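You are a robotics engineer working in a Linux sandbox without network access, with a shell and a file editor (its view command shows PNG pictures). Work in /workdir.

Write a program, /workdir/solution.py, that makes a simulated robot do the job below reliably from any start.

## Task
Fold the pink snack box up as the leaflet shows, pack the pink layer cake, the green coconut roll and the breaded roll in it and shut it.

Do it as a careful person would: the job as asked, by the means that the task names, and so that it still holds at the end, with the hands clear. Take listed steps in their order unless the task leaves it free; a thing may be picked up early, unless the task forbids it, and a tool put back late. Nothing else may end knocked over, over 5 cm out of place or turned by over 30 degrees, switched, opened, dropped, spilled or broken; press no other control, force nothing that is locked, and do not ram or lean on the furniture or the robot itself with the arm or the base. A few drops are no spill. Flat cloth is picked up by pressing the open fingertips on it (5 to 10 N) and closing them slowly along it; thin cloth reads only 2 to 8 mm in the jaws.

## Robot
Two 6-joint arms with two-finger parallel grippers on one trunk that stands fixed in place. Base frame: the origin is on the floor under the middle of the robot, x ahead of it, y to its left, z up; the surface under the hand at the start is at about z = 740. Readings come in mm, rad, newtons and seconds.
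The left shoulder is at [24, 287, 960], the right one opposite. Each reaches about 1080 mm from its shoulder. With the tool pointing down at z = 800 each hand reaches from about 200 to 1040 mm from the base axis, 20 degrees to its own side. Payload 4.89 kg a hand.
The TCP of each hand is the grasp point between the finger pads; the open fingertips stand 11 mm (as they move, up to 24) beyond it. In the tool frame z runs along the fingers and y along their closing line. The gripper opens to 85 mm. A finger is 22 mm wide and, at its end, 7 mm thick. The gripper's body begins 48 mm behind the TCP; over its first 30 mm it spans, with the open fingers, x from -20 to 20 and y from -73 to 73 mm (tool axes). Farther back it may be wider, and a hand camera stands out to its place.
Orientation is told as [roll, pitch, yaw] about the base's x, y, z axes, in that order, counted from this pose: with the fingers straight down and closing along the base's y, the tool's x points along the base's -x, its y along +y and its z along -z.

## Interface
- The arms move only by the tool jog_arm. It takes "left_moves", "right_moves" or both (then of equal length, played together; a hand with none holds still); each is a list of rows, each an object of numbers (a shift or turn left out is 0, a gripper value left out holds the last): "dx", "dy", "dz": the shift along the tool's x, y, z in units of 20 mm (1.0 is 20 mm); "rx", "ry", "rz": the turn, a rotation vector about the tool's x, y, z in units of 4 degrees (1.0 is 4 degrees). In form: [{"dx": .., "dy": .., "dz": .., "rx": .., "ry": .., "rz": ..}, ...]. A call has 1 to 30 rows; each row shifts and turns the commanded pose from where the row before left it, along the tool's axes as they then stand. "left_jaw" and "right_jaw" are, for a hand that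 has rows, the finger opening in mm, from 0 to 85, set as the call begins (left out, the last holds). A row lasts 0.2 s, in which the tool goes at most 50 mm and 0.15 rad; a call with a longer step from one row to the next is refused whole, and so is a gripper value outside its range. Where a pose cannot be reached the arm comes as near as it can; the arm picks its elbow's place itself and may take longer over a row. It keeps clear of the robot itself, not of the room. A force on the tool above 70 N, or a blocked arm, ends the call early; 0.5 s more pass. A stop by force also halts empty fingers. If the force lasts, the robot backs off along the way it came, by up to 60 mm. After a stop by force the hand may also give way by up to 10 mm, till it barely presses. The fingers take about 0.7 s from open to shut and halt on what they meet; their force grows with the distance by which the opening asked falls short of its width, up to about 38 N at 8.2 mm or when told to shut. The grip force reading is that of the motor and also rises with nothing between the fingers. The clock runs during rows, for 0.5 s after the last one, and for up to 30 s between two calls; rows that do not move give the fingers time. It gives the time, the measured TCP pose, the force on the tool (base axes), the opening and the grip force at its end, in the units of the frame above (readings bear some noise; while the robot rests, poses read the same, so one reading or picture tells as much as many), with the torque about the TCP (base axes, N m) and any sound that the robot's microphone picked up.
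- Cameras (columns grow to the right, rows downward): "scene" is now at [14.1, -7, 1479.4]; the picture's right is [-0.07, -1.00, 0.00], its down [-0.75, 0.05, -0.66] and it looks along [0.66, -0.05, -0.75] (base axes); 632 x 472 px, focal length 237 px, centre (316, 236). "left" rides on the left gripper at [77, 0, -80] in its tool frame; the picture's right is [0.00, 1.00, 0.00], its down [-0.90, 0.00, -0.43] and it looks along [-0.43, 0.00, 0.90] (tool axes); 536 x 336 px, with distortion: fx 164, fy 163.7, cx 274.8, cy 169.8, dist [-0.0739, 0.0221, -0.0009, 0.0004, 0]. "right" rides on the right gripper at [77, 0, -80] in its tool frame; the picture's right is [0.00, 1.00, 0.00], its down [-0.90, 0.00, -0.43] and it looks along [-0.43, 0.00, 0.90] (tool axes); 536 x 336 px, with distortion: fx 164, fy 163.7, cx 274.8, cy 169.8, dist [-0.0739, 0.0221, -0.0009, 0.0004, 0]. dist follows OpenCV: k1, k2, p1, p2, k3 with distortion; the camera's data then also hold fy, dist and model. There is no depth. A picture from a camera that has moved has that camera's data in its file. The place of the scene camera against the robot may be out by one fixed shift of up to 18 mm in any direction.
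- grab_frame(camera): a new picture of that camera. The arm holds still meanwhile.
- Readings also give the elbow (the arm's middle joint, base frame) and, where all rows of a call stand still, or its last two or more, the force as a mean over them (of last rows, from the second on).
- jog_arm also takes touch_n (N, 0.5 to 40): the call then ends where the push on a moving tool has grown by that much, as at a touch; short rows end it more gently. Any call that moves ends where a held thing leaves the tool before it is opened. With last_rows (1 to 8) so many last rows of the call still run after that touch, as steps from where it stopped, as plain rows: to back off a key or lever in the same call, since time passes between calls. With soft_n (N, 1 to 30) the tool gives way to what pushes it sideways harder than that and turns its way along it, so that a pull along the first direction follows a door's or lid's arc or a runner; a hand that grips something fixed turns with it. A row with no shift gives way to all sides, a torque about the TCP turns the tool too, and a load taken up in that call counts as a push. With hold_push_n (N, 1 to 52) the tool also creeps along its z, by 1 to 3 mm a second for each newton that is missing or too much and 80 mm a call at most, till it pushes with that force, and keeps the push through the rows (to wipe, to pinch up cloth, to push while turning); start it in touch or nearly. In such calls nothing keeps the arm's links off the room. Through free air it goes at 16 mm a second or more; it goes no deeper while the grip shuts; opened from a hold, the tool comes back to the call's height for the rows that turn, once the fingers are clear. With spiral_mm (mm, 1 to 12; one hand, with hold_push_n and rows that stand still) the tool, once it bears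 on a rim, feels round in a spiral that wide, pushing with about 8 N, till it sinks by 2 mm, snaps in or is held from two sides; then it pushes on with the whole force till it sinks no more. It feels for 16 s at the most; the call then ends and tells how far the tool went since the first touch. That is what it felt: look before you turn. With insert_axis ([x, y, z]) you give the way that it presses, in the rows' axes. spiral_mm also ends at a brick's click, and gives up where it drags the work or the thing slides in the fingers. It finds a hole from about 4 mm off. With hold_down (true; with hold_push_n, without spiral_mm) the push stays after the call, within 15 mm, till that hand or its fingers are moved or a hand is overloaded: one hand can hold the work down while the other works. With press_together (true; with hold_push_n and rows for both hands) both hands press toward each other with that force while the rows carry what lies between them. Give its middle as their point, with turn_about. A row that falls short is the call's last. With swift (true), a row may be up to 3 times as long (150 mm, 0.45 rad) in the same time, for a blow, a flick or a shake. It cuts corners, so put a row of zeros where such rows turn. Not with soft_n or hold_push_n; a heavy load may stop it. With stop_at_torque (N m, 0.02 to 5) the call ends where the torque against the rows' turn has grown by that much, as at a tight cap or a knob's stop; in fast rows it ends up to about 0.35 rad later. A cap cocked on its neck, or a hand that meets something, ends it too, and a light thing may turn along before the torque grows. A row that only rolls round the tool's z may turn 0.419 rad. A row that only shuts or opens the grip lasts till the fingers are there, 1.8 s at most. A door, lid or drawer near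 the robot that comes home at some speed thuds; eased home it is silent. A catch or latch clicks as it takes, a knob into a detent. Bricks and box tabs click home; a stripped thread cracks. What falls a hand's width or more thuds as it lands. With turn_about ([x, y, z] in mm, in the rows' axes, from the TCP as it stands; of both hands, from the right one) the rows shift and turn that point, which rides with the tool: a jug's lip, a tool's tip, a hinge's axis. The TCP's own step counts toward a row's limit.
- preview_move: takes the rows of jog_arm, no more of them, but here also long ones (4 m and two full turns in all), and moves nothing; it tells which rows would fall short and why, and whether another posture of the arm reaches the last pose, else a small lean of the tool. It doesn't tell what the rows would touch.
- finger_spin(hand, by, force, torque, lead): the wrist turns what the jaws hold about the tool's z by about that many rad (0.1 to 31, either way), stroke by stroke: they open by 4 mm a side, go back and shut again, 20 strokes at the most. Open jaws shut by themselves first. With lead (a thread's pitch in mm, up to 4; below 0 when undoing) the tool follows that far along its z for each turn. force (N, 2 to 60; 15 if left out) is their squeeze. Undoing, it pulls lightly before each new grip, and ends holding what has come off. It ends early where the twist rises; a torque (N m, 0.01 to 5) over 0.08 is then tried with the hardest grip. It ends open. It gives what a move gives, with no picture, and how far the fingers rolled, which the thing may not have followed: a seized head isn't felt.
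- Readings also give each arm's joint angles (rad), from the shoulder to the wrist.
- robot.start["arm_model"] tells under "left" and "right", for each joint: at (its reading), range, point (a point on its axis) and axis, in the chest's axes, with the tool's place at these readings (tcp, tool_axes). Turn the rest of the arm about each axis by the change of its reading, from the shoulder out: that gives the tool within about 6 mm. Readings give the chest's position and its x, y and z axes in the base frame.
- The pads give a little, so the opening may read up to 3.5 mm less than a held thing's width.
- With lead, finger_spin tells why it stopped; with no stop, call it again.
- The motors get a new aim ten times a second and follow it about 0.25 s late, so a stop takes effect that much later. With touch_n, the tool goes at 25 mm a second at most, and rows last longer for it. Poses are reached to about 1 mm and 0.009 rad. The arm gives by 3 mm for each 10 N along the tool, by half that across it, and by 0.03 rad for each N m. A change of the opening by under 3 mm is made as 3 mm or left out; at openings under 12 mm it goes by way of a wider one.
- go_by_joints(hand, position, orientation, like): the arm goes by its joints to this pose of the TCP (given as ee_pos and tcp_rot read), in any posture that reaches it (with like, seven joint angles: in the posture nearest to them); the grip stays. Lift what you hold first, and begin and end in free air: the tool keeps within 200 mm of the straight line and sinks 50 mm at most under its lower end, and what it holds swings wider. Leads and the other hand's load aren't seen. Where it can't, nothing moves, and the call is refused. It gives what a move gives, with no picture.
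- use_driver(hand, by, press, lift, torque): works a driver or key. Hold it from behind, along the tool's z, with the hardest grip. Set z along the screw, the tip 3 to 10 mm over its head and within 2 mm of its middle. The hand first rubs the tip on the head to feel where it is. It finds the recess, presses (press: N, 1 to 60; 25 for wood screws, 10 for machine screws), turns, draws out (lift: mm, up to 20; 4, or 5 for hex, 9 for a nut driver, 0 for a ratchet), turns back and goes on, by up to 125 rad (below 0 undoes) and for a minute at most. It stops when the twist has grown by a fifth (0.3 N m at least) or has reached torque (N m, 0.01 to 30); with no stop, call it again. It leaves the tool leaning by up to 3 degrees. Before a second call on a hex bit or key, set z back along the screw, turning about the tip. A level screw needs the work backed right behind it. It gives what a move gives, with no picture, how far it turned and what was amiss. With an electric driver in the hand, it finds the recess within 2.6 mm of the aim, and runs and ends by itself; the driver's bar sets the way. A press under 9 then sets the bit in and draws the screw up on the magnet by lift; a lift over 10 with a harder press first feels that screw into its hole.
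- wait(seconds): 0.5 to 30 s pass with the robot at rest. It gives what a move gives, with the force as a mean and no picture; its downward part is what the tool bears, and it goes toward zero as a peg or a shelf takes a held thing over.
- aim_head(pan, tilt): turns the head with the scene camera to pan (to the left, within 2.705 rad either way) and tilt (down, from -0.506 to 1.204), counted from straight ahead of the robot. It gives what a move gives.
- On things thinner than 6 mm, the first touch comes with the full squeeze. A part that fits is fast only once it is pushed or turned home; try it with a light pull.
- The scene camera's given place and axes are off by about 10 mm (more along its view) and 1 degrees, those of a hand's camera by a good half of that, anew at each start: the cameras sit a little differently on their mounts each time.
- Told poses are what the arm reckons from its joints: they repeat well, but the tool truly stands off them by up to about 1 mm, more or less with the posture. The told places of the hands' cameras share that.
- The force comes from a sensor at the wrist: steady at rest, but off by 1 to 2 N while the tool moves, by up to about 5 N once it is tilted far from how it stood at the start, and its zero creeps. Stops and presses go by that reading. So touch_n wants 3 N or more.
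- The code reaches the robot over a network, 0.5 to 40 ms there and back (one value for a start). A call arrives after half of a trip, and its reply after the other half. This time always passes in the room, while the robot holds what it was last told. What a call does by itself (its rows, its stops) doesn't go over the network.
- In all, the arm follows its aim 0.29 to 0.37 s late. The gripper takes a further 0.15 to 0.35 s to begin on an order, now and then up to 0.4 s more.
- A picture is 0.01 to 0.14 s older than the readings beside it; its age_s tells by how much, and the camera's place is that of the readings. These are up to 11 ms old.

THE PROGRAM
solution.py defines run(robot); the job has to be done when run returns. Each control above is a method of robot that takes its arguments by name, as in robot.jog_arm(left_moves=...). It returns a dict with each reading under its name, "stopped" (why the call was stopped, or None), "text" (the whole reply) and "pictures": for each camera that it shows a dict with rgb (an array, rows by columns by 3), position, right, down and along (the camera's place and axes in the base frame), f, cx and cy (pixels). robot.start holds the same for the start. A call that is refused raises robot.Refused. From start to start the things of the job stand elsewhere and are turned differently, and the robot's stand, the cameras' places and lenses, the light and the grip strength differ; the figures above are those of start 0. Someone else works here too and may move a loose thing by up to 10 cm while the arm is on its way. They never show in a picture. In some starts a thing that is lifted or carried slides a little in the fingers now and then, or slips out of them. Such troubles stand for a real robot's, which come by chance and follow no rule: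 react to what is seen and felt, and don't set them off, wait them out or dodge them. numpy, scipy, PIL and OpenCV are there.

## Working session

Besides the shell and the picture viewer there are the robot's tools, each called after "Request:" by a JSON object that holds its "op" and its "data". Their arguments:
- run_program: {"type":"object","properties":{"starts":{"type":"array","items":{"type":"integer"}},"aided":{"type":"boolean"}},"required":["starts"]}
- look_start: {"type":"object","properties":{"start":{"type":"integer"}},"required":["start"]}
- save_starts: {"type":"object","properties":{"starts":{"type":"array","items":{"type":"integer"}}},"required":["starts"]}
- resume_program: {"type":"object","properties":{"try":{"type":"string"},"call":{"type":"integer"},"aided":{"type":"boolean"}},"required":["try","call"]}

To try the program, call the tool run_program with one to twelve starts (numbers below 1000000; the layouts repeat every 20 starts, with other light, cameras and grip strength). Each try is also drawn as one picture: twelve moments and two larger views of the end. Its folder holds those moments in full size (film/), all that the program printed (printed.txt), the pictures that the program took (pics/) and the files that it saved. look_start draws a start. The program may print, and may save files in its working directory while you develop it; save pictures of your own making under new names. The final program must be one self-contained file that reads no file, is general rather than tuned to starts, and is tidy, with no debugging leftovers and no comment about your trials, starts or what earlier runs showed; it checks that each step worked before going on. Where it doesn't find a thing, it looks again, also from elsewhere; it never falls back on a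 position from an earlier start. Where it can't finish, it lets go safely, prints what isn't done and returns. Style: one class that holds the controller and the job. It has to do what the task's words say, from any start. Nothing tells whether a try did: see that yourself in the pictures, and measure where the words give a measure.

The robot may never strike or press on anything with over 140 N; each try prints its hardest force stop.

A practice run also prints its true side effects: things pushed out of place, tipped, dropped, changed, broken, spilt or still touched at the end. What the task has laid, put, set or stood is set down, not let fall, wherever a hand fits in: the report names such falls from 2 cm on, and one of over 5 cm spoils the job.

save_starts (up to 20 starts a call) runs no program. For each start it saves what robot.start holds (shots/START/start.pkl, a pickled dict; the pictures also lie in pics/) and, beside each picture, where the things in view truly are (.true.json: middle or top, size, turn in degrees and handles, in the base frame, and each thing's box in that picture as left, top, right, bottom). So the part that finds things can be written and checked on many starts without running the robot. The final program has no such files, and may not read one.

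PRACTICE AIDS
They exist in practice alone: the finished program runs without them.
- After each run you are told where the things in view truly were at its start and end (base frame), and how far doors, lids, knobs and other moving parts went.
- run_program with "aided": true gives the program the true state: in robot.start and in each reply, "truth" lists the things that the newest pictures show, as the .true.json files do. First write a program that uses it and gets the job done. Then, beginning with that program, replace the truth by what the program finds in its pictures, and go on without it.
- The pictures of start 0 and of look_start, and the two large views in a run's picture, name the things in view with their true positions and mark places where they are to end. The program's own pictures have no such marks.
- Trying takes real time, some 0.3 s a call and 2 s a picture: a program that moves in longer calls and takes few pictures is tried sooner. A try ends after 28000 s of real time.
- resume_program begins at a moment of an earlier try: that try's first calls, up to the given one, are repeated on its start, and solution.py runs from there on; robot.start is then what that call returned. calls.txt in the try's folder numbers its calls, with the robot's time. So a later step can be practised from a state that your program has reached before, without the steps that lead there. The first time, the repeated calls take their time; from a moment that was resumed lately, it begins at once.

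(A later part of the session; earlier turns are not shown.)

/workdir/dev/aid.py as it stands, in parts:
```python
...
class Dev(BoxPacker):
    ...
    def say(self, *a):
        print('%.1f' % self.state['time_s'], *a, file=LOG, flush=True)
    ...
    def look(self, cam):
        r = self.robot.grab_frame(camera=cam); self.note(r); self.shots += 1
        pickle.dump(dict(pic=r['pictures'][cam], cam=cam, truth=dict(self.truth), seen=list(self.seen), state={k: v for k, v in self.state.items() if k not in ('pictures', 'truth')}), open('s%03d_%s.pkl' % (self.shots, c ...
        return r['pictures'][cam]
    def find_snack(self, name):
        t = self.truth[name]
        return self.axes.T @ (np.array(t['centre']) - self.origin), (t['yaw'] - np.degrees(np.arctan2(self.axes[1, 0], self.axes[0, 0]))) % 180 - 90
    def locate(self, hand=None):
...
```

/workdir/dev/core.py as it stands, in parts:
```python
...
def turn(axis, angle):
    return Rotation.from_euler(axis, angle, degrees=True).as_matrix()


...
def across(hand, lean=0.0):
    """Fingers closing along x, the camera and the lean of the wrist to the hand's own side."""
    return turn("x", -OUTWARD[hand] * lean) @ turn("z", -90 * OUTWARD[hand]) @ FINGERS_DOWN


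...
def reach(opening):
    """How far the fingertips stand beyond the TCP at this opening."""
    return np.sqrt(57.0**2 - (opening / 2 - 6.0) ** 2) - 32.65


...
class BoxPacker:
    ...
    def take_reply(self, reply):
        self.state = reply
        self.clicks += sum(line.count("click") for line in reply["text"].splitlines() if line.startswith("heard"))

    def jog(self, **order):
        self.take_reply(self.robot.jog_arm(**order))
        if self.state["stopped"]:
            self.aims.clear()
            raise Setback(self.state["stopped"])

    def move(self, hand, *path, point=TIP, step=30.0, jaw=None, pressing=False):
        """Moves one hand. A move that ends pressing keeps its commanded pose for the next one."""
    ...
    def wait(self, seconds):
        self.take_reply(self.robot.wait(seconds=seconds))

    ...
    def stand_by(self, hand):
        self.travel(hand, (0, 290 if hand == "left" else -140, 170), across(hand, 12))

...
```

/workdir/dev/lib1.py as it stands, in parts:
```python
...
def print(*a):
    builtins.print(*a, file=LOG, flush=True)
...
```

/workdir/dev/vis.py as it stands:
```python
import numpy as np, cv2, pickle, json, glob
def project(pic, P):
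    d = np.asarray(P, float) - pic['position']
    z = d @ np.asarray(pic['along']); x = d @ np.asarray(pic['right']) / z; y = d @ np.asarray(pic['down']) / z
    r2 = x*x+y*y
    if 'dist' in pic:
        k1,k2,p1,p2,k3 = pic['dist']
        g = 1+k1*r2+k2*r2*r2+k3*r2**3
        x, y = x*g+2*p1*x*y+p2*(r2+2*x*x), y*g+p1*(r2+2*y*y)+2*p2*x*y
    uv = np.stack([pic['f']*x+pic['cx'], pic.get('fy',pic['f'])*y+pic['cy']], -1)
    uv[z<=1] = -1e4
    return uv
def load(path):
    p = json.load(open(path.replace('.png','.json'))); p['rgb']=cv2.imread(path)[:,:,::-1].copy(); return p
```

```bash
cd /workdir; dev/pr 1; python3 - <<'E'
import glob,pickle,cv2,numpy as np
fs=sorted(glob.glob('runs/050_start7/s0*.pkl')); print(len(fs))
def m(fs,out):
    ims=[]
    for f in fs:
        im=cv2.resize(pickle.load(open(f,'rb'))['pic']['rgb'],(500,314)); cv2.putText(im,f.split('/')[-1][:-4],(5,15),0,.5,(255,255,0)); ims.append(im)
    while len(ims)%4: ims.append(ims[0]*0)
    cv2.imwrite(out,np.vstack([np.hstack(ims[i:i+4]) for i in range(0,len(ims),4)])[:,:,::-1])
m(fs[:20],'v/a.png'); m(fs[20:40],'v/b.png')
E
```

```text
/workdir/runs/053_start5
41
```

View /workdir/v/a.png

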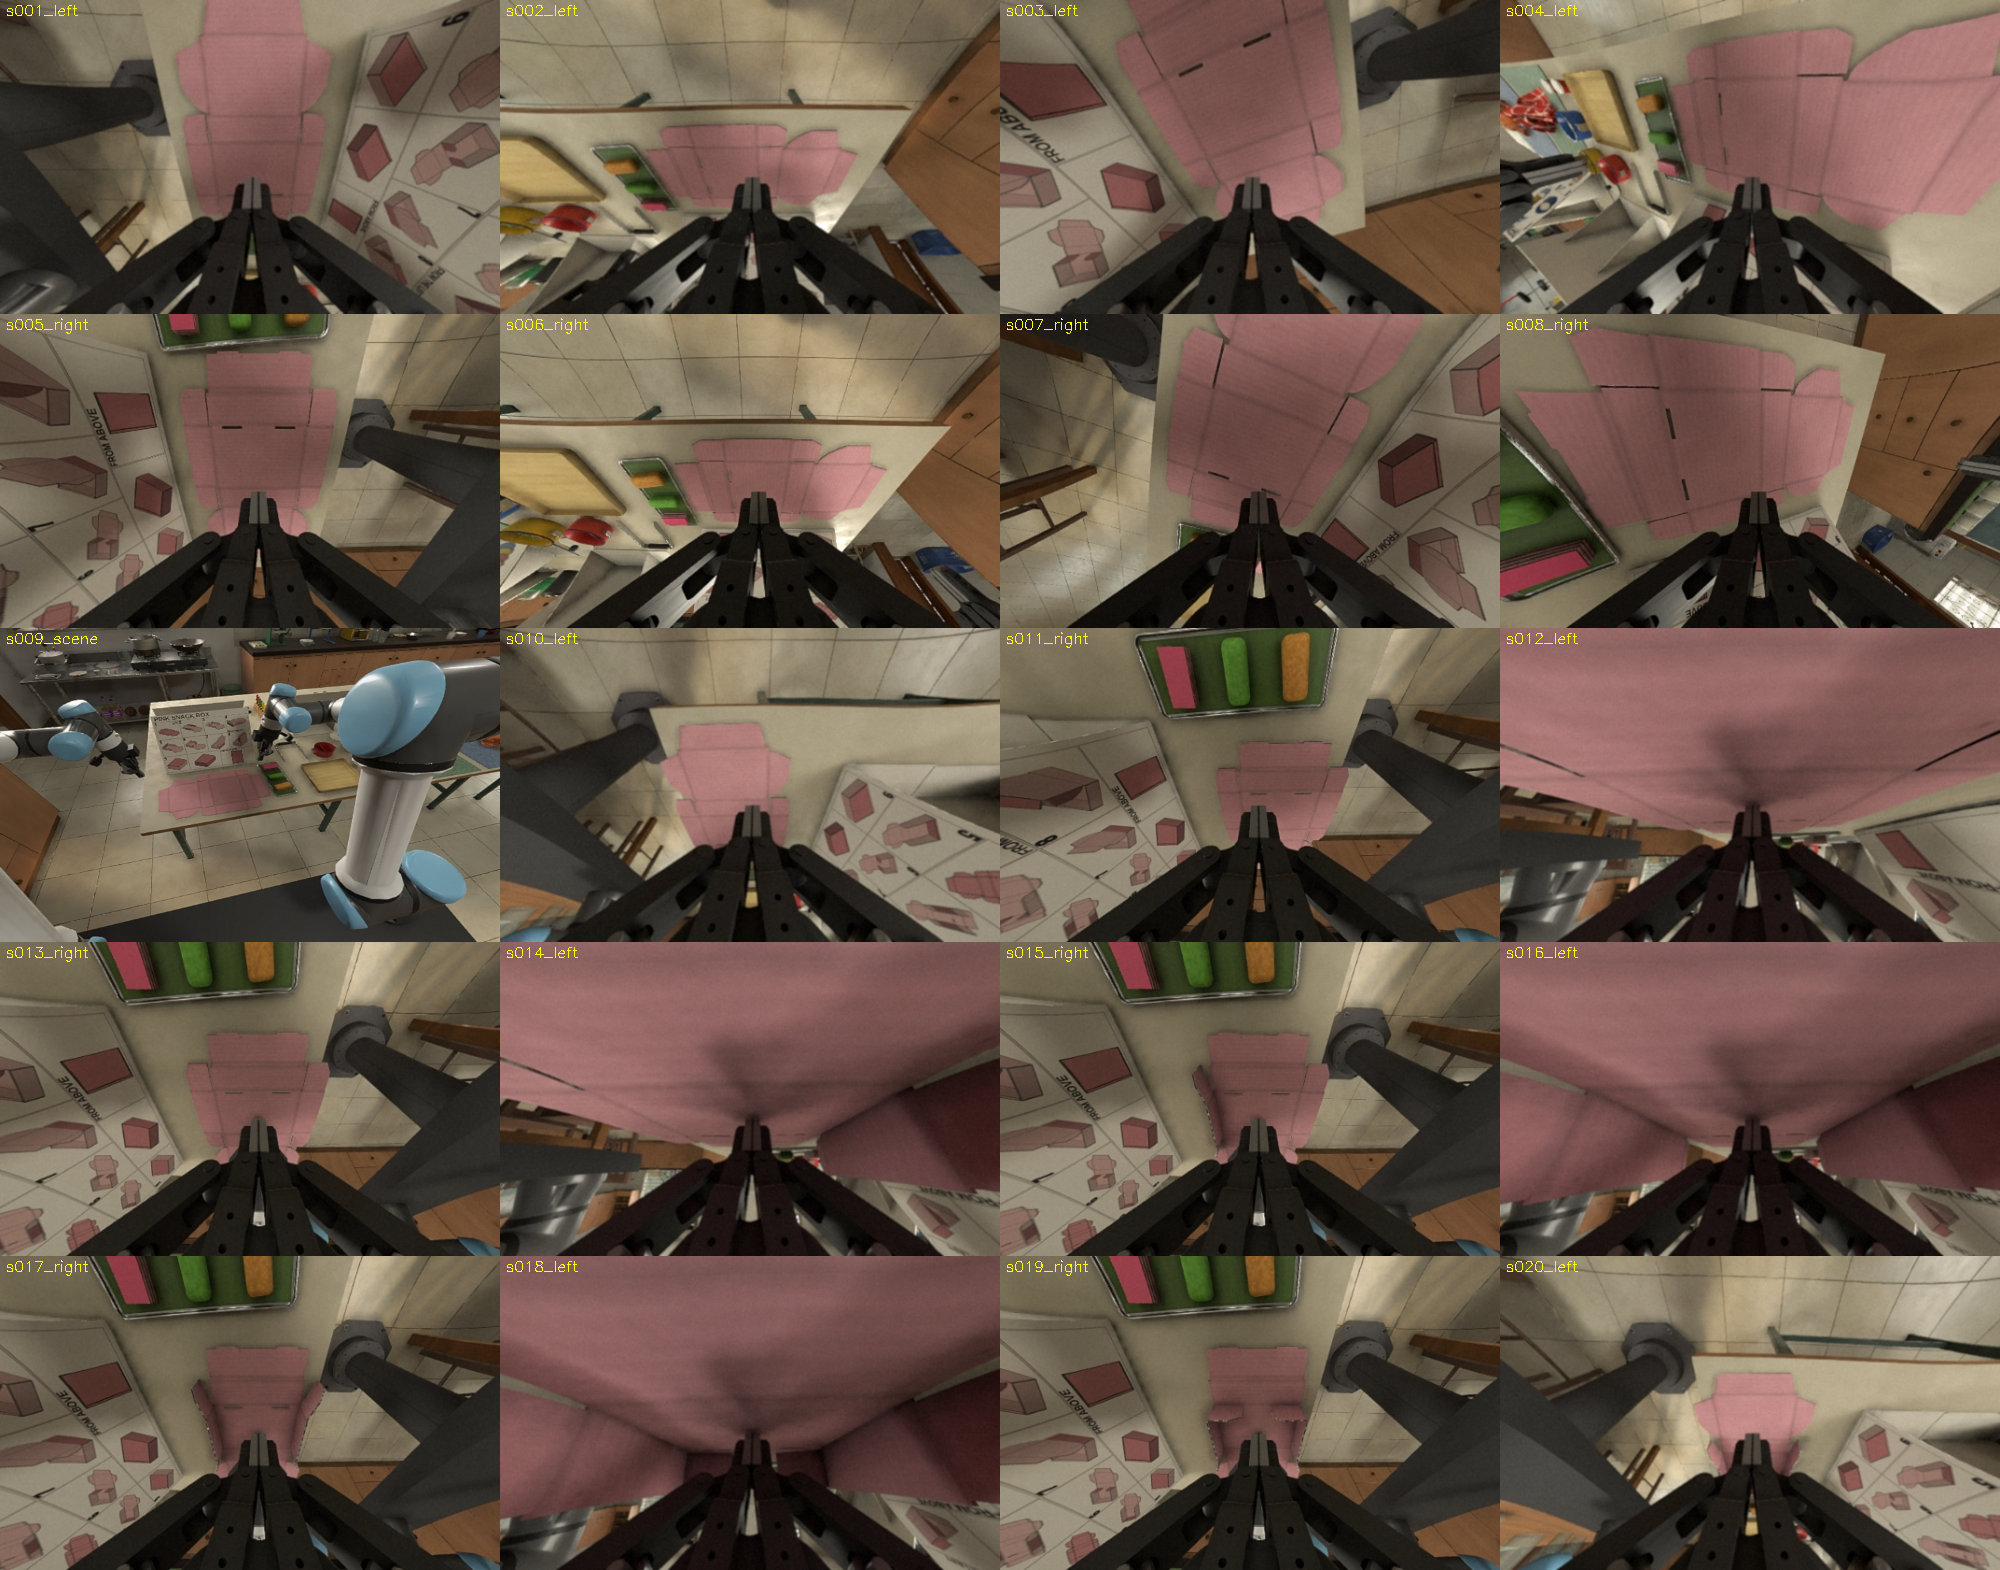

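View /workdir/v/b.png

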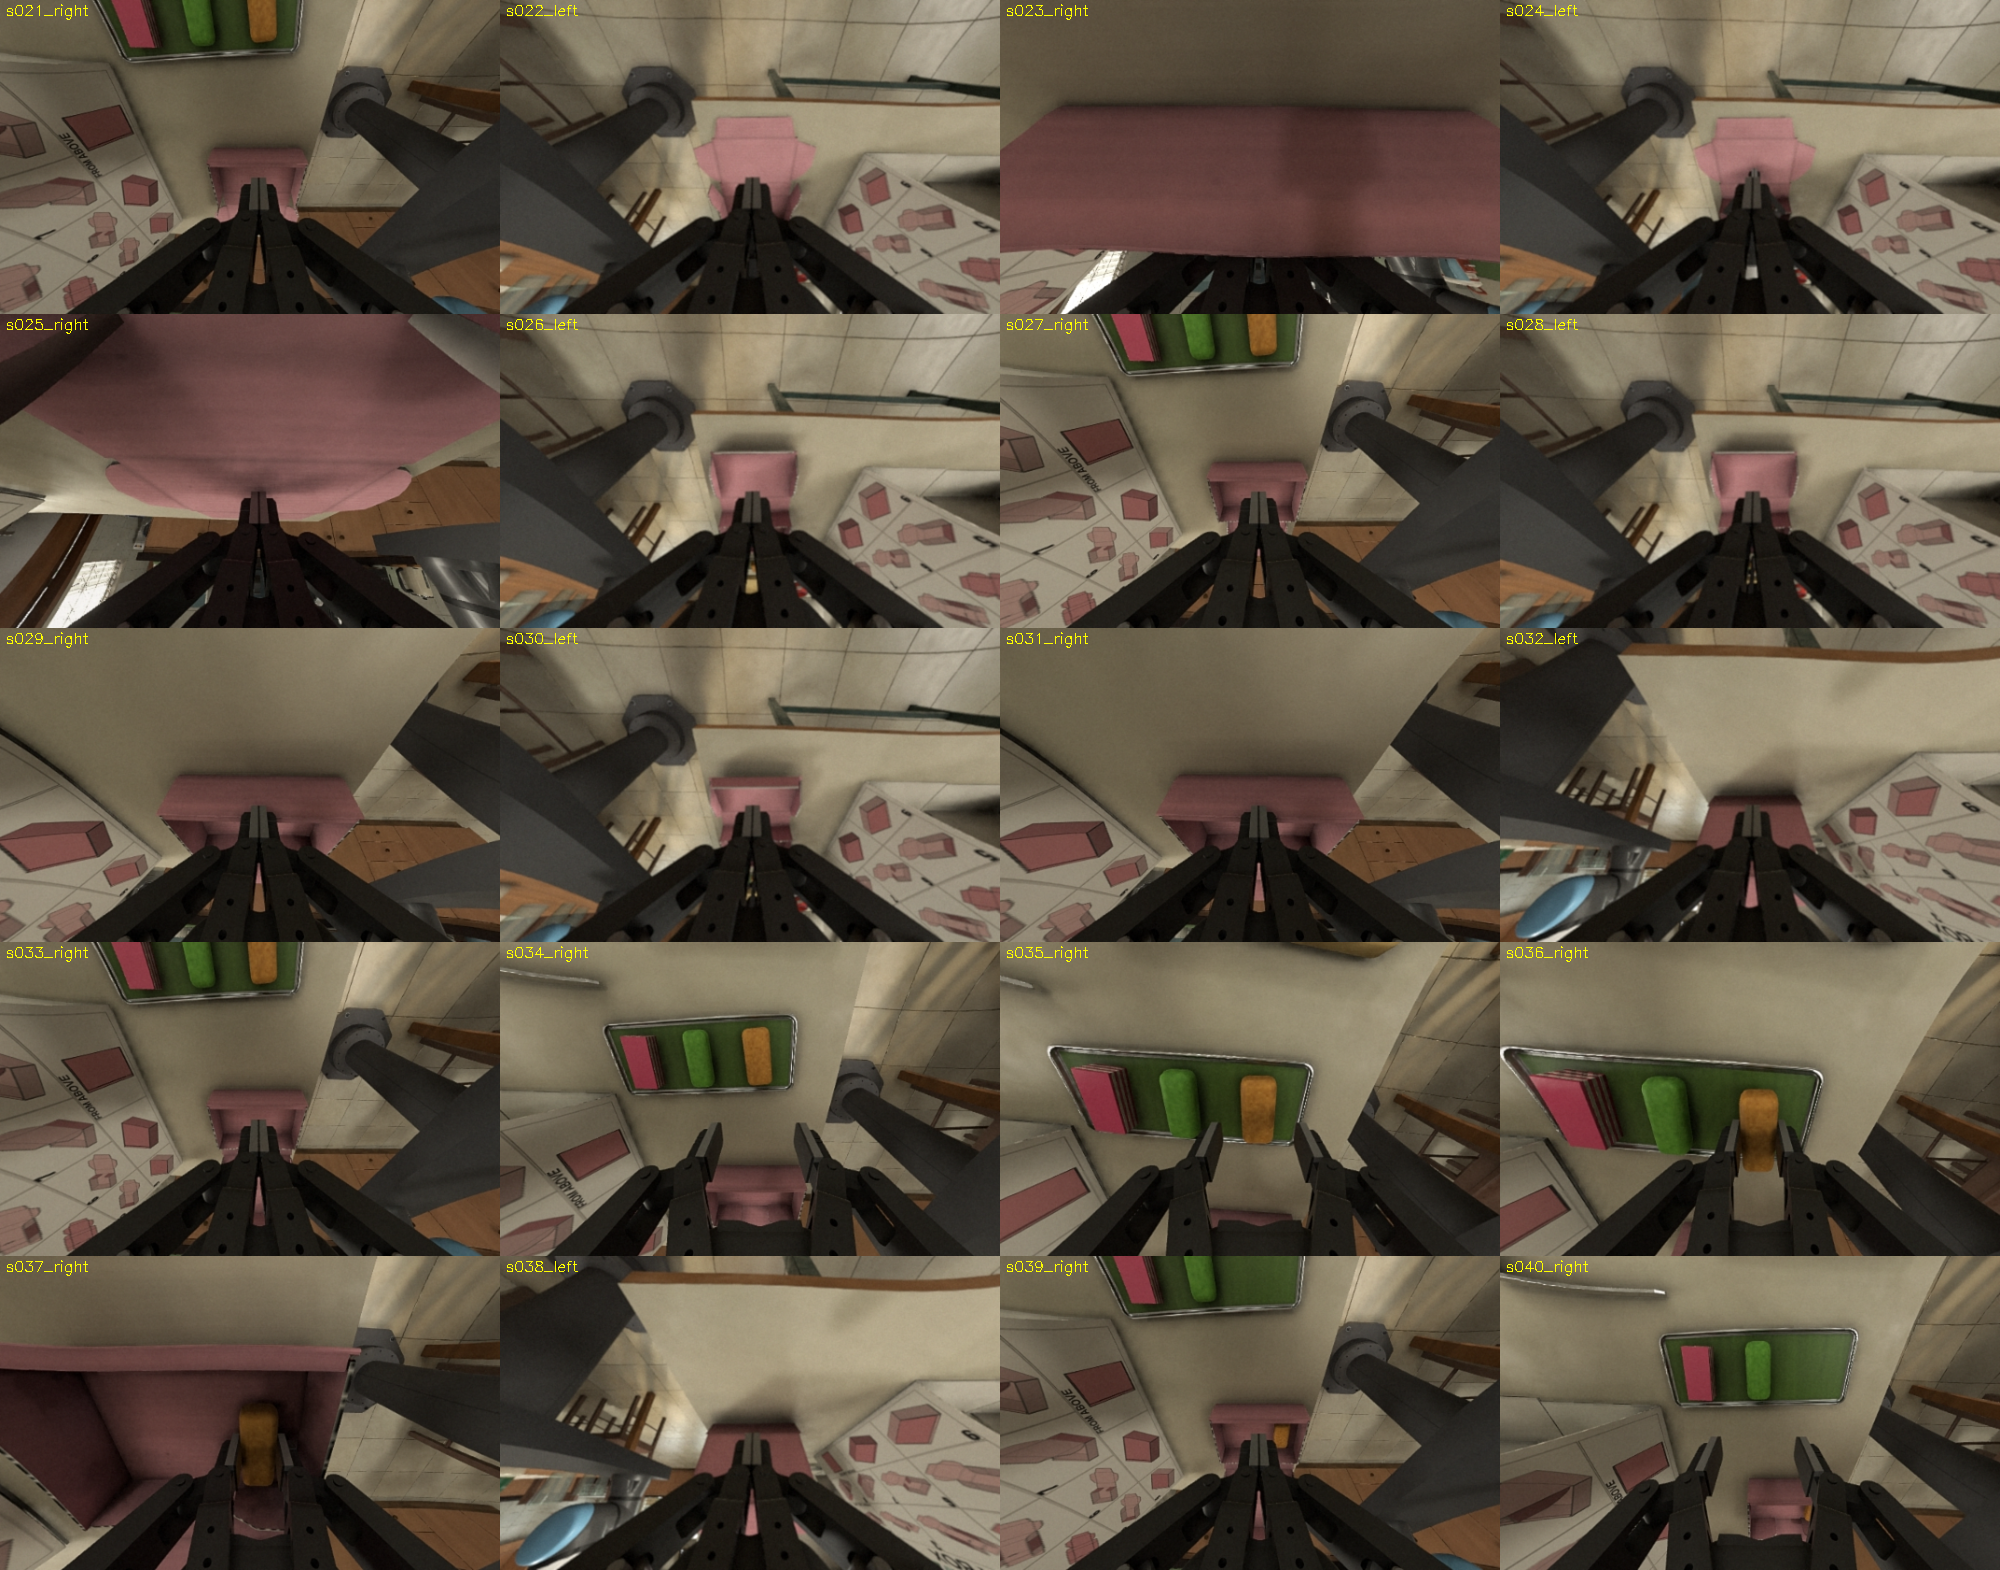

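```bash
cd /workdir; grep -B4 -A1 " 140.7 " runs/052_start5/all.txt | sed 's/l \[.*\] r \[/r [/'; cat > /tmp/r.py <<'E'
def run(robot):
    b = Dev(robot); b.locate(); b.axes = np.eye(3)
    b.stand_by('left'); b.stand_by('right'); b.look('right')
    def series(tag, opens, w, rows, n=10):
        o = []
        for k in range(n):
            for x in opens: b.take_reply(robot.jog_arm(right_moves=[{}], right_jaw=x))
            t = b.state['time_s']
            b.take_reply(robot.jog_arm(right_moves=[{}] * rows, right_jaw=w)); t = b.state['time_s'] - t; s = b.state['stopped']
            b.wait(.5)
            o.append('%.1f/%.1f%s' % (b.state['right_gripper_width'], t, '!' if s else ''))
        b.say(tag, opens, w, rows, *o)
    series('empty', (38,), 28, 1); series('empty', (55,), 29, 1)
    for name, w in (('green coconut roll', 30), ('breaded roll', 32)):
        place, yaw = b.find_snack(name)
        tips = np.array([0, 0, reach(30)]); axes = turn('z', yaw) @ across('right')
        b.move('right', ((*place[:2], 60), axes), point=tips, jaw=55)
        place, yaw = b.find_snack(name)
        b.move('right', ((*place[:2], 40), axes), ((*place[:2], 8), axes), point=tips, step=15)
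        series(name[:5], (55,), w - 1, 1); series(name[:5], (w + 8,), w - 1, 1); series(name[:5], (w + 2.5,), w - 1, 1); series(name[:5], (w + 2.5,), w - 1.5, 1); series(name[:5], (w + 8,), w - 1.5, 6)
        b.jog(right_moves=[{}], right_jaw=55)
        b.move('right', (*place[:2], 60), point=tips)
E
dev/mk < /tmp/r.py
```

```text
82 135.6 r [  53.7 -287.    21. ] e[-0.3  0.  -0.6] f[ 0.5 -0.5 -0.7]
83 137.0 r [  54.5 -286.8    7.8] e[0.5 0.2 0.2] f[0.1 0.2 1. ]
84 138.2 r [  54.5 -286.9    7.8] e[0. 0. 0.] f[0.1 0.3 0.3]
85 139.1 r [  54.6 -287.     7.9] e[0.6 0.  0.3] f[ 0.1 -0.3  0.3]
86 140.7 r [  54.5 -287.     7.9] e[0. 0. 0.] f[-0.2 -0.3  0.3]
87 142.0 r [  54.5 -287.     7.9] e[0. 0. 0.] f[-0.2 -0.1  0.2]
```

Request:
{"op": "run_program", "data": {"starts": [4,8], "aided": true}}

```text
start 4: the program ran to its end; ended at 494 s after 373 calls; force stops 0; side effects: none; picture: runs/054_start4/film.png
truly, at the start (base frame, mm): pink snack box middle [656.0, 20.0, 741.0], turned 5.0 degrees; pink layer cake middle [719.0, -253.0, 754.0], turned 81.0 degrees; pink snack box inside top [656.0, 22.0, 743.0], turned 5.0 degrees; green coconut roll middle [645.0, -247.0, 755.0], turned 85.0 degrees; breaded roll middle [570.0, -241.0, 755.0], turned 89.0 degrees; pink snack box lid middle [640.0, 198.0, 741.0], turned to -0.0 degrees (shut 90.0, open 0.0); pink snack box back wall middle [648.0, 112.0, 741.0], turned to -0.0 degrees (shut 90.0, open 0.0); pink snack box lid flap middle [632.0, 279.0, 741.0], turned to 0.0 degrees (shut 90.0, open 0.0); pink snack box left lid wing middle [539.0, 192.0, 741.0], turned to 0.0 degrees (shut 90.0, open 0.0); pink snack box right lid wing middle [740.0, 210.0, 741.0], turned to 0.0 degrees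 (shut 90.0, open 0.0); pink snack box left back ear middle [537.0, 101.0, 741.0], turned to 0.0 degrees (shut 90.0, open 0.0); pink snack box right back ear middle [759.0, 121.0, 741.0], turned to 0.0 degrees (shut 90.0, open 0.0); pink snack box left side middle [545.0, 10.0, 741.0], turned to -0.0 degrees (shut 90.0, open 0.0); pink snack box right side middle [768.0, 31.0, 741.0], turned to -0.0 degrees (shut 90.0, open 0.0); square bamboo tray middle [638.0, -480.0, 751.0], turned -90.0 degrees; leaflet middle [924.0, 40.0, 873.0], turned -90.0 degrees
truly, at the end (base frame, mm): pink snack box middle [656.0, 20.0, 741.0], turned 5.0 degrees; pink layer cake middle [719.0, -253.0, 754.0], turned 81.0 degrees; pink snack box inside top [656.0, 22.0, 743.0], turned 5.0 degrees; green coconut roll middle [645.0, -247.0, 755.0], turned 85.0 degrees; breaded roll middle [570.0, -241.0, 755.0], turned 89.0 degrees; steel cake dish middle [645.0, -247.0, 744.0], turned 85.0 degrees; pink snack box inner wall middle [670.0, -127.0, 741.0], turned to -0.0 degrees (shut 90.0, open 0.0); pink snack box left front ear middle [554.0, -82.0, 741.0], turned to -0.0 degrees (shut 90.0, open 0.0); pink snack box wall top middle [667.0, -99.0, 741.0], turned to -0.0 degrees (shut 90.0, open 0.0); pink snack box lid flap middle [632.0, 279.0, 741.0], turned to 0.0 degrees (shut 90.0, open 0.0); pink snack box front wall middle [665.0, -71.0, 741.0], turned to -0.0 degrees (shut 90.0, open 0.0); pink snack box lid middle [640.0, 198.0, 741.0], turned to -0.0 degrees (shut 90.0, open 0.0); pink snack box right lid wing middle [740.0, 210.0, 741.0], turned to 0.0 degrees (shut 90.0, open 0.0); pink snack box left lid wing middle [539.0, 192.0, 741.0], turned to 0.0 degrees (shut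 90.0, open 0.0); square bamboo tray middle [638.0, -480.0, 751.0], turned -90.0 degrees; pink snack box left side middle [545.0, 10.0, 741.0], turned to -0.0 degrees (shut 90.0, open 0.0)
truly, parts that move: pink snack box lid turns from 90 (shut) to 0 (open) degrees: -0 at the start, -0 to -0 on the way, -0 at the end; pink snack box back wall turns from 90 (shut) to 0 (open) degrees: -0 at the start, -0 to -0 on the way, -0 at the end; pink snack box lid flap turns from 90 (shut) to 0 (open) degrees: 0 at the start, 0 to 0 on the way, 0 at the end; pink snack box left lid wing turns from 90 (shut) to 0 (open) degrees: 0 at the start, 0 to 0 on the way, 0 at the end; pink snack box right lid wing turns from 90 (shut) to 0 (open) degrees: 0 at the start, 0 to 0 on the way, 0 at the end; pink snack box left back ear turns from 90 (shut) to 0 (open) degrees: 0 at the start, 0 to 0 on the way, 0 at the end; pink snack box right back ear turns from 90 (shut) to 0 (open) degrees: 0 at the start, 0 to 0 on the way, 0 at the end; pink snack box left side turns from 90 (shut) to 0 (open) degrees: -0 at the start, -0 to -0 on the way, -0 at the end

start 8: the program ran to its end; ended at 470 s after 373 calls; force stops 0; side effects: none; picture: runs/054_start8/film.png
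truly, at the start (base frame, mm): pink snack box middle [638.0, -8.0, 741.0], turned 8.0 degrees; pink layer cake middle [591.0, -257.0, 754.0], turned -95.0 degrees; pink snack box inside top [637.0, -6.0, 743.0], turned 8.0 degrees; green coconut roll middle [666.0, -258.0, 755.0], turned -91.0 degrees; breaded roll middle [741.0, -260.0, 755.0], turned -87.0 degrees; steel cake dish middle [666.0, -258.0, 744.0], turned -91.0 degrees; pink snack box back wall middle [625.0, 83.0, 741.0], turned to -0.0 degrees (shut 90.0, open 0.0); square bamboo tray middle [638.0, -530.0, 751.0], turned -90.0 degrees; pink snack box left back ear middle [515.0, 67.0, 741.0], turned to 0.0 degrees (shut 90.0, open 0.0); pink snack box lid middle [614.0, 169.0, 741.0], turned to -0.0 degrees (shut 90.0, open 0.0); pink snack box left side middle [527.0, -23.0, 741.0], turned to -0.0 degrees (shut 90.0, open 0.0); pink snack box left lid wing middle [513.0, 158.0, 741.0], turned to 0.0 degrees (shut 90.0, open 0.0); pink snack box right back ear middle [736.0, 98.0, 741.0], turned to 0.0 degrees (shut 90.0, open 0.0); pink snack box left front ear middle [540.0, -115.0, 741.0], turned to -0.0 degrees (shut 90.0, open 0.0); pink snack box inner wall middle [658.0, -155.0, 741.0], turned to -0.0 degrees (shut 90.0, open 0.0); pink snack box right lid wing middle [713.0, 185.0, 741.0], turned to 0.0 degrees (shut 90.0, open 0.0)
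truly, at the end (base frame, mm): pink snack box middle [638.0, -8.0, 741.0], turned 8.0 degrees; pink layer cake middle [591.0, -257.0, 754.0], turned -95.0 degrees; pink snack box inside top [637.0, -6.0, 743.0], turned 8.0 degrees; green coconut roll middle [666.0, -258.0, 755.0], turned -91.0 degrees; breaded roll middle [741.0, -260.0, 755.0], turned -87.0 degrees; steel cake dish middle [666.0, -258.0, 744.0], turned -91.0 degrees; pink snack box inner wall middle [658.0, -155.0, 741.0], turned to -0.0 degrees (shut 90.0, open 0.0); pink snack box wall top middle [654.0, -127.0, 741.0], turned to -0.0 degrees (shut 90.0, open 0.0); pink snack box right front ear middle [761.0, -84.0, 741.0], turned to -0.0 degrees (shut 90.0, open 0.0); pink snack box lid flap middle [602.0, 250.0, 741.0], turned to 0.0 degrees (shut 90.0, open 0.0); pink snack box front wall middle [650.0, -99.0, 741.0], turned to -0.0 degrees (shut 90.0, open 0.0); pink snack box lid middle [614.0, 169.0, 741.0], turned to -0.0 degrees (shut 90.0, open 0.0); pink snack box right lid wing middle [713.0, 185.0, 741.0], turned to 0.0 degrees (shut 90.0, open 0.0); carrier handle middle [880.0, -420.0, 748.0], turned -90.0 degrees; pink snack box left front ear middle [540.0, -115.0, 741.0], turned to -0.0 degrees (shut 90.0, open 0.0); pink snack box left lid wing middle [513.0, 158.0, 741.0], turned to 0.0 degrees (shut 90.0, open 0.0)
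truly, parts that move: pink snack box back wall turns from 90 (shut) to 0 (open) degrees: -0 at the start, -0 to -0 on the way, -0 at the end; pink snack box left back ear turns from 90 (shut) to 0 (open) degrees: 0 at the start, 0 to 0 on the way, 0 at the end; pink snack box lid turns from 90 (shut) to 0 (open) degrees: -0 at the start, -0 to -0 on the way, -0 at the end; pink snack box left side turns from 90 (shut) to 0 (open) degrees: -0 at the start, -0 to -0 on the way, -0 at the end; pink snack box left lid wing turns from 90 (shut) to 0 (open) degrees: 0 at the start, 0 to 0 on the way, 0 at the end; pink snack box right back ear turns from 90 (shut) to 0 (open) degrees: 0 at the start, 0 to 0 on the way, 0 at the end; pink snack box left front ear turns from 90 (shut) to 0 (open) degrees: -0 at the start, -0 to -0 on the way, -0 at the end; pink snack box inner wall turns from 90 (shut) to 0 (open) degrees: -0 at the start, -0 to -0 on the way, -0 at the end
```

```bash
cd /workdir; for i in 2 1; do dev/pr $i 160 | grep -v TEXT; done
```

```text
/workdir/runs/054_start4
44.7 empty (38,) 28 1 28.0/1.3 28.0/1.3 28.0/1.3 28.0/1.3 28.0/1.3 28.0/1.1 28.0/1.3 28.0/1.3 28.0/1.3 28.0/1.2
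83.1 empty (55,) 29 1 28.8/1.5 28.8/1.7 28.8/1.3 28.8/1.2 28.8/1.5 28.8/1.7 28.8/1.5 28.8/1.3 28.8/1.3 28.8/1.3
125.4 green (55,) 29 1 29.2/1.5 29.6/1.7 29.6/1.5 28.8/1.5 29.2/1.3 29.6/1.3 29.6/1.3 29.2/1.5 29.2/1.5 29.6/1.7
162.0 green (38,) 29 1 29.2/1.3 29.2/1.3 29.6/1.3 30.0/1.7 29.2/1.1 29.6/1.3 29.6/1.3 28.8/1.3 29.2/1.3 29.6/1.7
203.7 green (32.5,) 29 1 29.6/1.5 29.2/1.6 29.6/1.6 29.6/1.5 28.8/1.6 29.2/1.6 29.2/1.5 29.6/1.6 28.8/1.6 29.2/1.5
242.1 green (32.5,) 28.5 1 28.4/1.6 28.8/1.6 28.0/2.0! 28.0/1.5 28.0/1.5 28.0/1.5 28.0/1.5 28.0/1.5 28.0/1.6 28.0/1.6
287.8 green (38,) 28.5 6 28.0/2.3 28.0/2.3 28.0/2.5 28.0/2.3 28.0/2.1 28.0/2.3 28.0/2.3 28.0/2.3 28.0/2.1 28.0/2.1
331.0 bread (55,) 31 1 31.6/1.3 31.6/1.5 30.8/1.3 31.2/1.3 31.6/1.3 31.6/1.5 30.8/1.3 31.2/1.3 31.6/1.5 32.0/1.5
366.1 bread (40,) 31 1 31.2/1.3 31.6/1.1 31.6/1.3 30.8/1.3 31.2/1.3 31.6/1.3 32.0/1.3 30.8/1.3 31.6/1.3 31.6/1.3
407.7 bread (34.5,) 31 1 32.0/1.6 31.2/1.6 31.6/1.5 31.6/1.6 30.8/1.6 31.2/1.5 31.6/1.6 32.0/1.6 31.2/1.5 31.6/1.6
446.4 bread (34.5,) 30.5 1 30.8/1.6 31.2/1.6 29.2/1.4 30.4/1.5 30.8/1.5 29.2/1.5 29.2/1.1 30.4/1.5 30.8/1.5 30.8/1.7!
492.1 bread (40,) 30.5 6 30.8/2.3 30.8/2.3 30.8/2.3 30.8/2.3 30.8/2.3 30.8/2.1 30.8/2.3 30.8/2.3 30.8/2.3 30.8/2.1
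/workdir/runs/054_start8
42.5 empty (38,) 28 1 28.0/1.2 28.0/1.3 28.0/1.0 28.0/1.0 28.0/1.2 28.0/1.0 28.0/1.3 28.0/1.2 28.0/1.2 28.0/1.2
79.7 empty (55,) 29 1 28.7/1.4 28.7/1.5 28.7/1.2 28.7/1.5 28.7/1.2 28.7/1.2 28.7/1.5 28.7/1.4 28.7/1.2 28.7/1.5
119.9 green (55,) 29 1 29.0/1.5 29.0/1.2 29.7/1.4 28.7/1.4 29.0/1.2 29.0/1.2 29.7/1.6 28.7/1.4 29.0/1.5 29.0/1.2
154.5 green (38,) 29 1 29.7/1.2 30.1/1.2 29.0/1.2 29.0/1.3 29.7/1.2 30.1/1.3 29.0/1.2 29.0/1.2 29.7/1.3 28.7/1.2
193.5 green (32.5,) 29 1 29.0/1.4 29.7/1.4 30.1/1.4 29.0/1.4 29.0/1.4 29.7/1.4 30.1/1.4 29.0/1.4 29.0/1.4 29.7/1.4
228.9 green (32.5,) 28.5 1 28.7/1.2 27.3/1.0 28.3/1.5 28.7/1.4 27.3/1.0 28.3/1.4 28.7/1.5 27.3/1.5 27.3/1.0 27.3/1.5
272.8 green (38,) 28.5 6 28.7/2.2 28.7/2.2 27.3/2.3 28.3/2.0 28.7/2.0 28.0/1.7! 28.0/2.3 28.0/2.2 28.0/2.2 28.0/2.5
314.3 bread (55,) 31 1 31.1/1.2 31.5/1.2 31.5/1.2 31.1/1.4 31.1/1.5 31.5/1.4 31.5/1.2 31.1/1.4 31.1/1.2 31.5/1.4
349.1 bread (40,) 31 1 31.8/1.2 31.1/1.2 31.5/1.3 31.5/1.6 31.5/1.3 31.1/1.2 31.1/1.2 31.5/1.3 31.8/1.2 31.1/1.0
388.1 bread (34.5,) 31 1 31.1/1.5 31.5/1.5 31.1/1.5 31.1/1.5 31.5/1.5 31.8/1.5 31.1/1.5 31.1/1.5 31.5/1.5 31.8/1.5
423.6 bread (34.5,) 30.5 1 29.0/1.1 29.0/1.4 29.0/1.0 29.0/1.3 30.8/1.4 30.8/1.4 29.0/1.4 30.8/1.5 30.8/1.4 29.0/1.2
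468.0 bread (40,) 30.5 6 29.0/2.0 30.4/2.2 30.8/2.2 29.0/2.5 30.4/2.2 30.8/2.2 29.0/2.5 30.4/2.0 30.8/2.3 31.1/2.2
```

```bash
cd /workdir; python3 - <<'E'
import sys,pickle,numpy as np,cv2
sys.path.insert(0,'dev')
from vis import *
from scipy.optimize import least_squares
# ortho mosaics of flat blank in box frame (uncalibrated)
ims=[]
for f in ('s001_left','s005_right'):
    d=pickle.load(open('runs/050_start7/%s.pkl'%f,'rb')); b=d['truth']['pink snack box']
    ys,xs=np.meshgrid(np.arange(-190,300,1/3),np.arange(-150,150,1/3))
    P=np.stack([xs+b['centre'][0],ys+b['centre'][1],xs*0+743],-1)
    uv=project(d['pic'],P).astype(np.float32)
    im=cv2.remap(d['pic']['rgb'],uv[...,0],uv[...,1],cv2.INTER_CUBIC)
    ims.append(im)
    print({k:v for k,v in d['pic'].items() if k!='rgb'})
im=np.hstack([ims[1][:,:690],ims[0][:,690:]])
cv2.imwrite('v/a.png',im[:,:,::-1])
E
```

```text
{'position': array([ 653.3,   72.3, 1022.3]), 'right': array([1.0e+00, 8.0e-04, 5.4e-03]), 'down': array([-0.0017, -0.9026,  0.4306]), 'along': array([ 0.0053, -0.4306, -0.9025]), 'f': 164.0, 'cx': 274.8, 'cy': 169.8, 'fy': 163.7, 'dist': array([-0.0739,  0.0221, -0.0009,  0.0004,  0.    ]), 'model': 'radial', 'age_s': 0.038}
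{'position': array([ 654.6, -200.4, 1025.5]), 'right': array([-1.0e+00,  7.0e-04, -3.9e-03]), 'down': array([-0.001 ,  0.9036,  0.4282]), 'along': array([ 0.0037,  0.4282, -0.9036]), 'f': 164.0, 'cx': 274.8, 'cy': 169.8, 'fy': 163.7, 'dist': array([-0.0739,  0.0221, -0.0009,  0.0004,  0.    ]), 'model': 'radial', 'age_s': 0.04}
```

View /workdir/v/a.png

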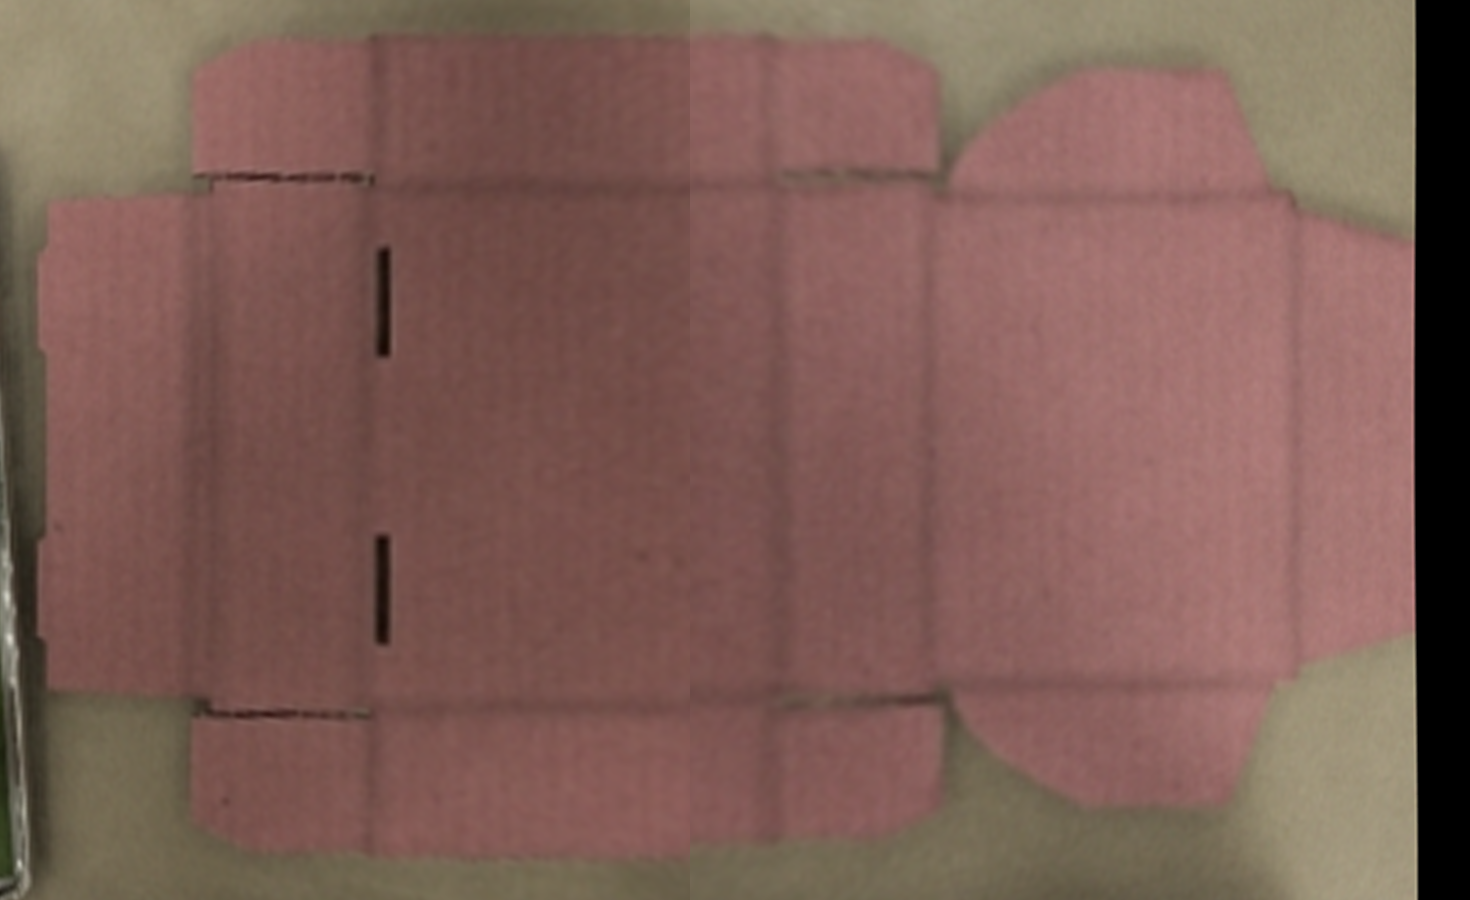

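```bash
cd /workdir; python3 - <<'E'
import sys,pickle,numpy as np,cv2,json,glob
sys.path.insert(0,'dev')
from vis import *
np.set_printoptions(precision=2,suppress=True,linewidth=170)
R={}
for s in range(40):
    T={}
    for f in glob.glob(f'shots/{s}/pics/*.true.json'):
        for t in json.load(open(f))['things']: T[t['name']]=t
    g=np.array(T['green coconut roll']['centre']); c=np.array(T['pink layer cake']['centre']); o=np.array(T['breaded roll']['centre']); b=np.array(T['pink snack box']['centre'])
    pts={'card':b,'table':g+(0,-85,-15),'green':g+(0,0,8),'cake':c+(0,0,11),'bread':o+(0,0,8),'leaf':(g+o)/2+(0,0,-11),'tray':np.array([640,g[1]-240,745])}
    for cam in ('left','right'):
        p=load(f'shots/{s}/pics/000_{cam}.png')
        for k,P in pts.items():
            if cam=='left' and k not in('card',): continue
            if cam=='right' and k=='card': continue
            u,v=project(p,P[None])[0].round().astype(int)
            if 2<u<533 and 2<v<200: R.setdefault(k,[]).append(np.median(p['rgb'][v-1:v+2,u-1:u+2].reshape(-1,3),0))
for k,v in R.items():
    v=np.array(v); S=v.sum(1); q=lambda x:np.percentile(x,[0,10,50,90,100])
    print(k,len(v),'sum',q(S).round(),'\n   pink',q(v@[1,-2.5,1.5]/S),'R-G',q(v@[1,-1,0]/S),'G-',q(v@[-.5,1,-.5]/S),'R-B',q(v@[1,0,-1]/S),'chroma',np.median(v/S[:,None],0))
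print({(round(load(f'shots/{s}/pics/000_left.png')['f'],1),load(f'shots/{s}/pics/000_left.png')['dist'][0]) for s in range(40)})
E
```

```text
card 40 sum [273. 296. 362. 449. 543.] 
   pink [0.11 0.12 0.14 0.15 0.17] R-G [0.08 0.09 0.12 0.14 0.16] G- [-0.08 -0.07 -0.07 -0.06 -0.05] R-B [0.04 0.07 0.11 0.14 0.17] chroma [0.41 0.29 0.3 ]
table 36 sum [251. 278. 327. 404. 428.] 
   pink [-0.08 -0.07 -0.05 -0.04 -0.02] R-G [-0.02  0.    0.02  0.03  0.05] G- [0.   0.01 0.01 0.02 0.03] R-B [0.01 0.03 0.06 0.09 0.12] chroma [0.36 0.34 0.3 ]
green 33 sum [136. 178. 220. 260. 338.] 
   pink [-0.69 -0.66 -0.64 -0.58 -0.54] R-G [-0.2  -0.19 -0.18 -0.16 -0.12] G- [0.2  0.22 0.24 0.25 0.26] R-B [0.09 0.1  0.13 0.16 0.18] chroma [0.32 0.49 0.19]
cake 38 sum [192. 214. 252. 321. 340.] 
   pink [0.36 0.4  0.45 0.5  0.51] R-G [0.28 0.3  0.33 0.37 0.4 ] G- [-0.24 -0.23 -0.21 -0.19 -0.17] R-B [0.19 0.22 0.25 0.29 0.33] chroma [0.53 0.2  0.28]
bread 27 sum [145. 219. 268. 362. 373.] 
   pink [-0.15 -0.14 -0.12 -0.1  -0.08] R-G [0.12 0.13 0.15 0.18 0.2 ] G- [-0.    0.01  0.01  0.02  0.03] R-B [0.29 0.3  0.34 0.37 0.39] chroma [0.5  0.34 0.16]
leaf 32 sum [ 94. 104. 122. 162. 186.] 
   pink [-0.6  -0.54 -0.48 -0.41 -0.39] R-G [-0.16 -0.14 -0.11 -0.09 -0.07] G- [0.14 0.15 0.18 0.2  0.23] R-B [0.09 0.11 0.14 0.17 0.19] chroma [0.34 0.45 0.2 ]
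tray 39 sum [299. 327. 350. 441. 479.] 
   pink [-0.15 -0.15 -0.12 -0.11 -0.1 ] R-G [0.02 0.04 0.06 0.08 0.09] G- [0.02 0.02 0.03 0.04 0.05] R-B [0.13 0.15 0.18 0.21 0.23] chroma [0.41 0.35 0.23]
{(164.0, -0.0739)}
```

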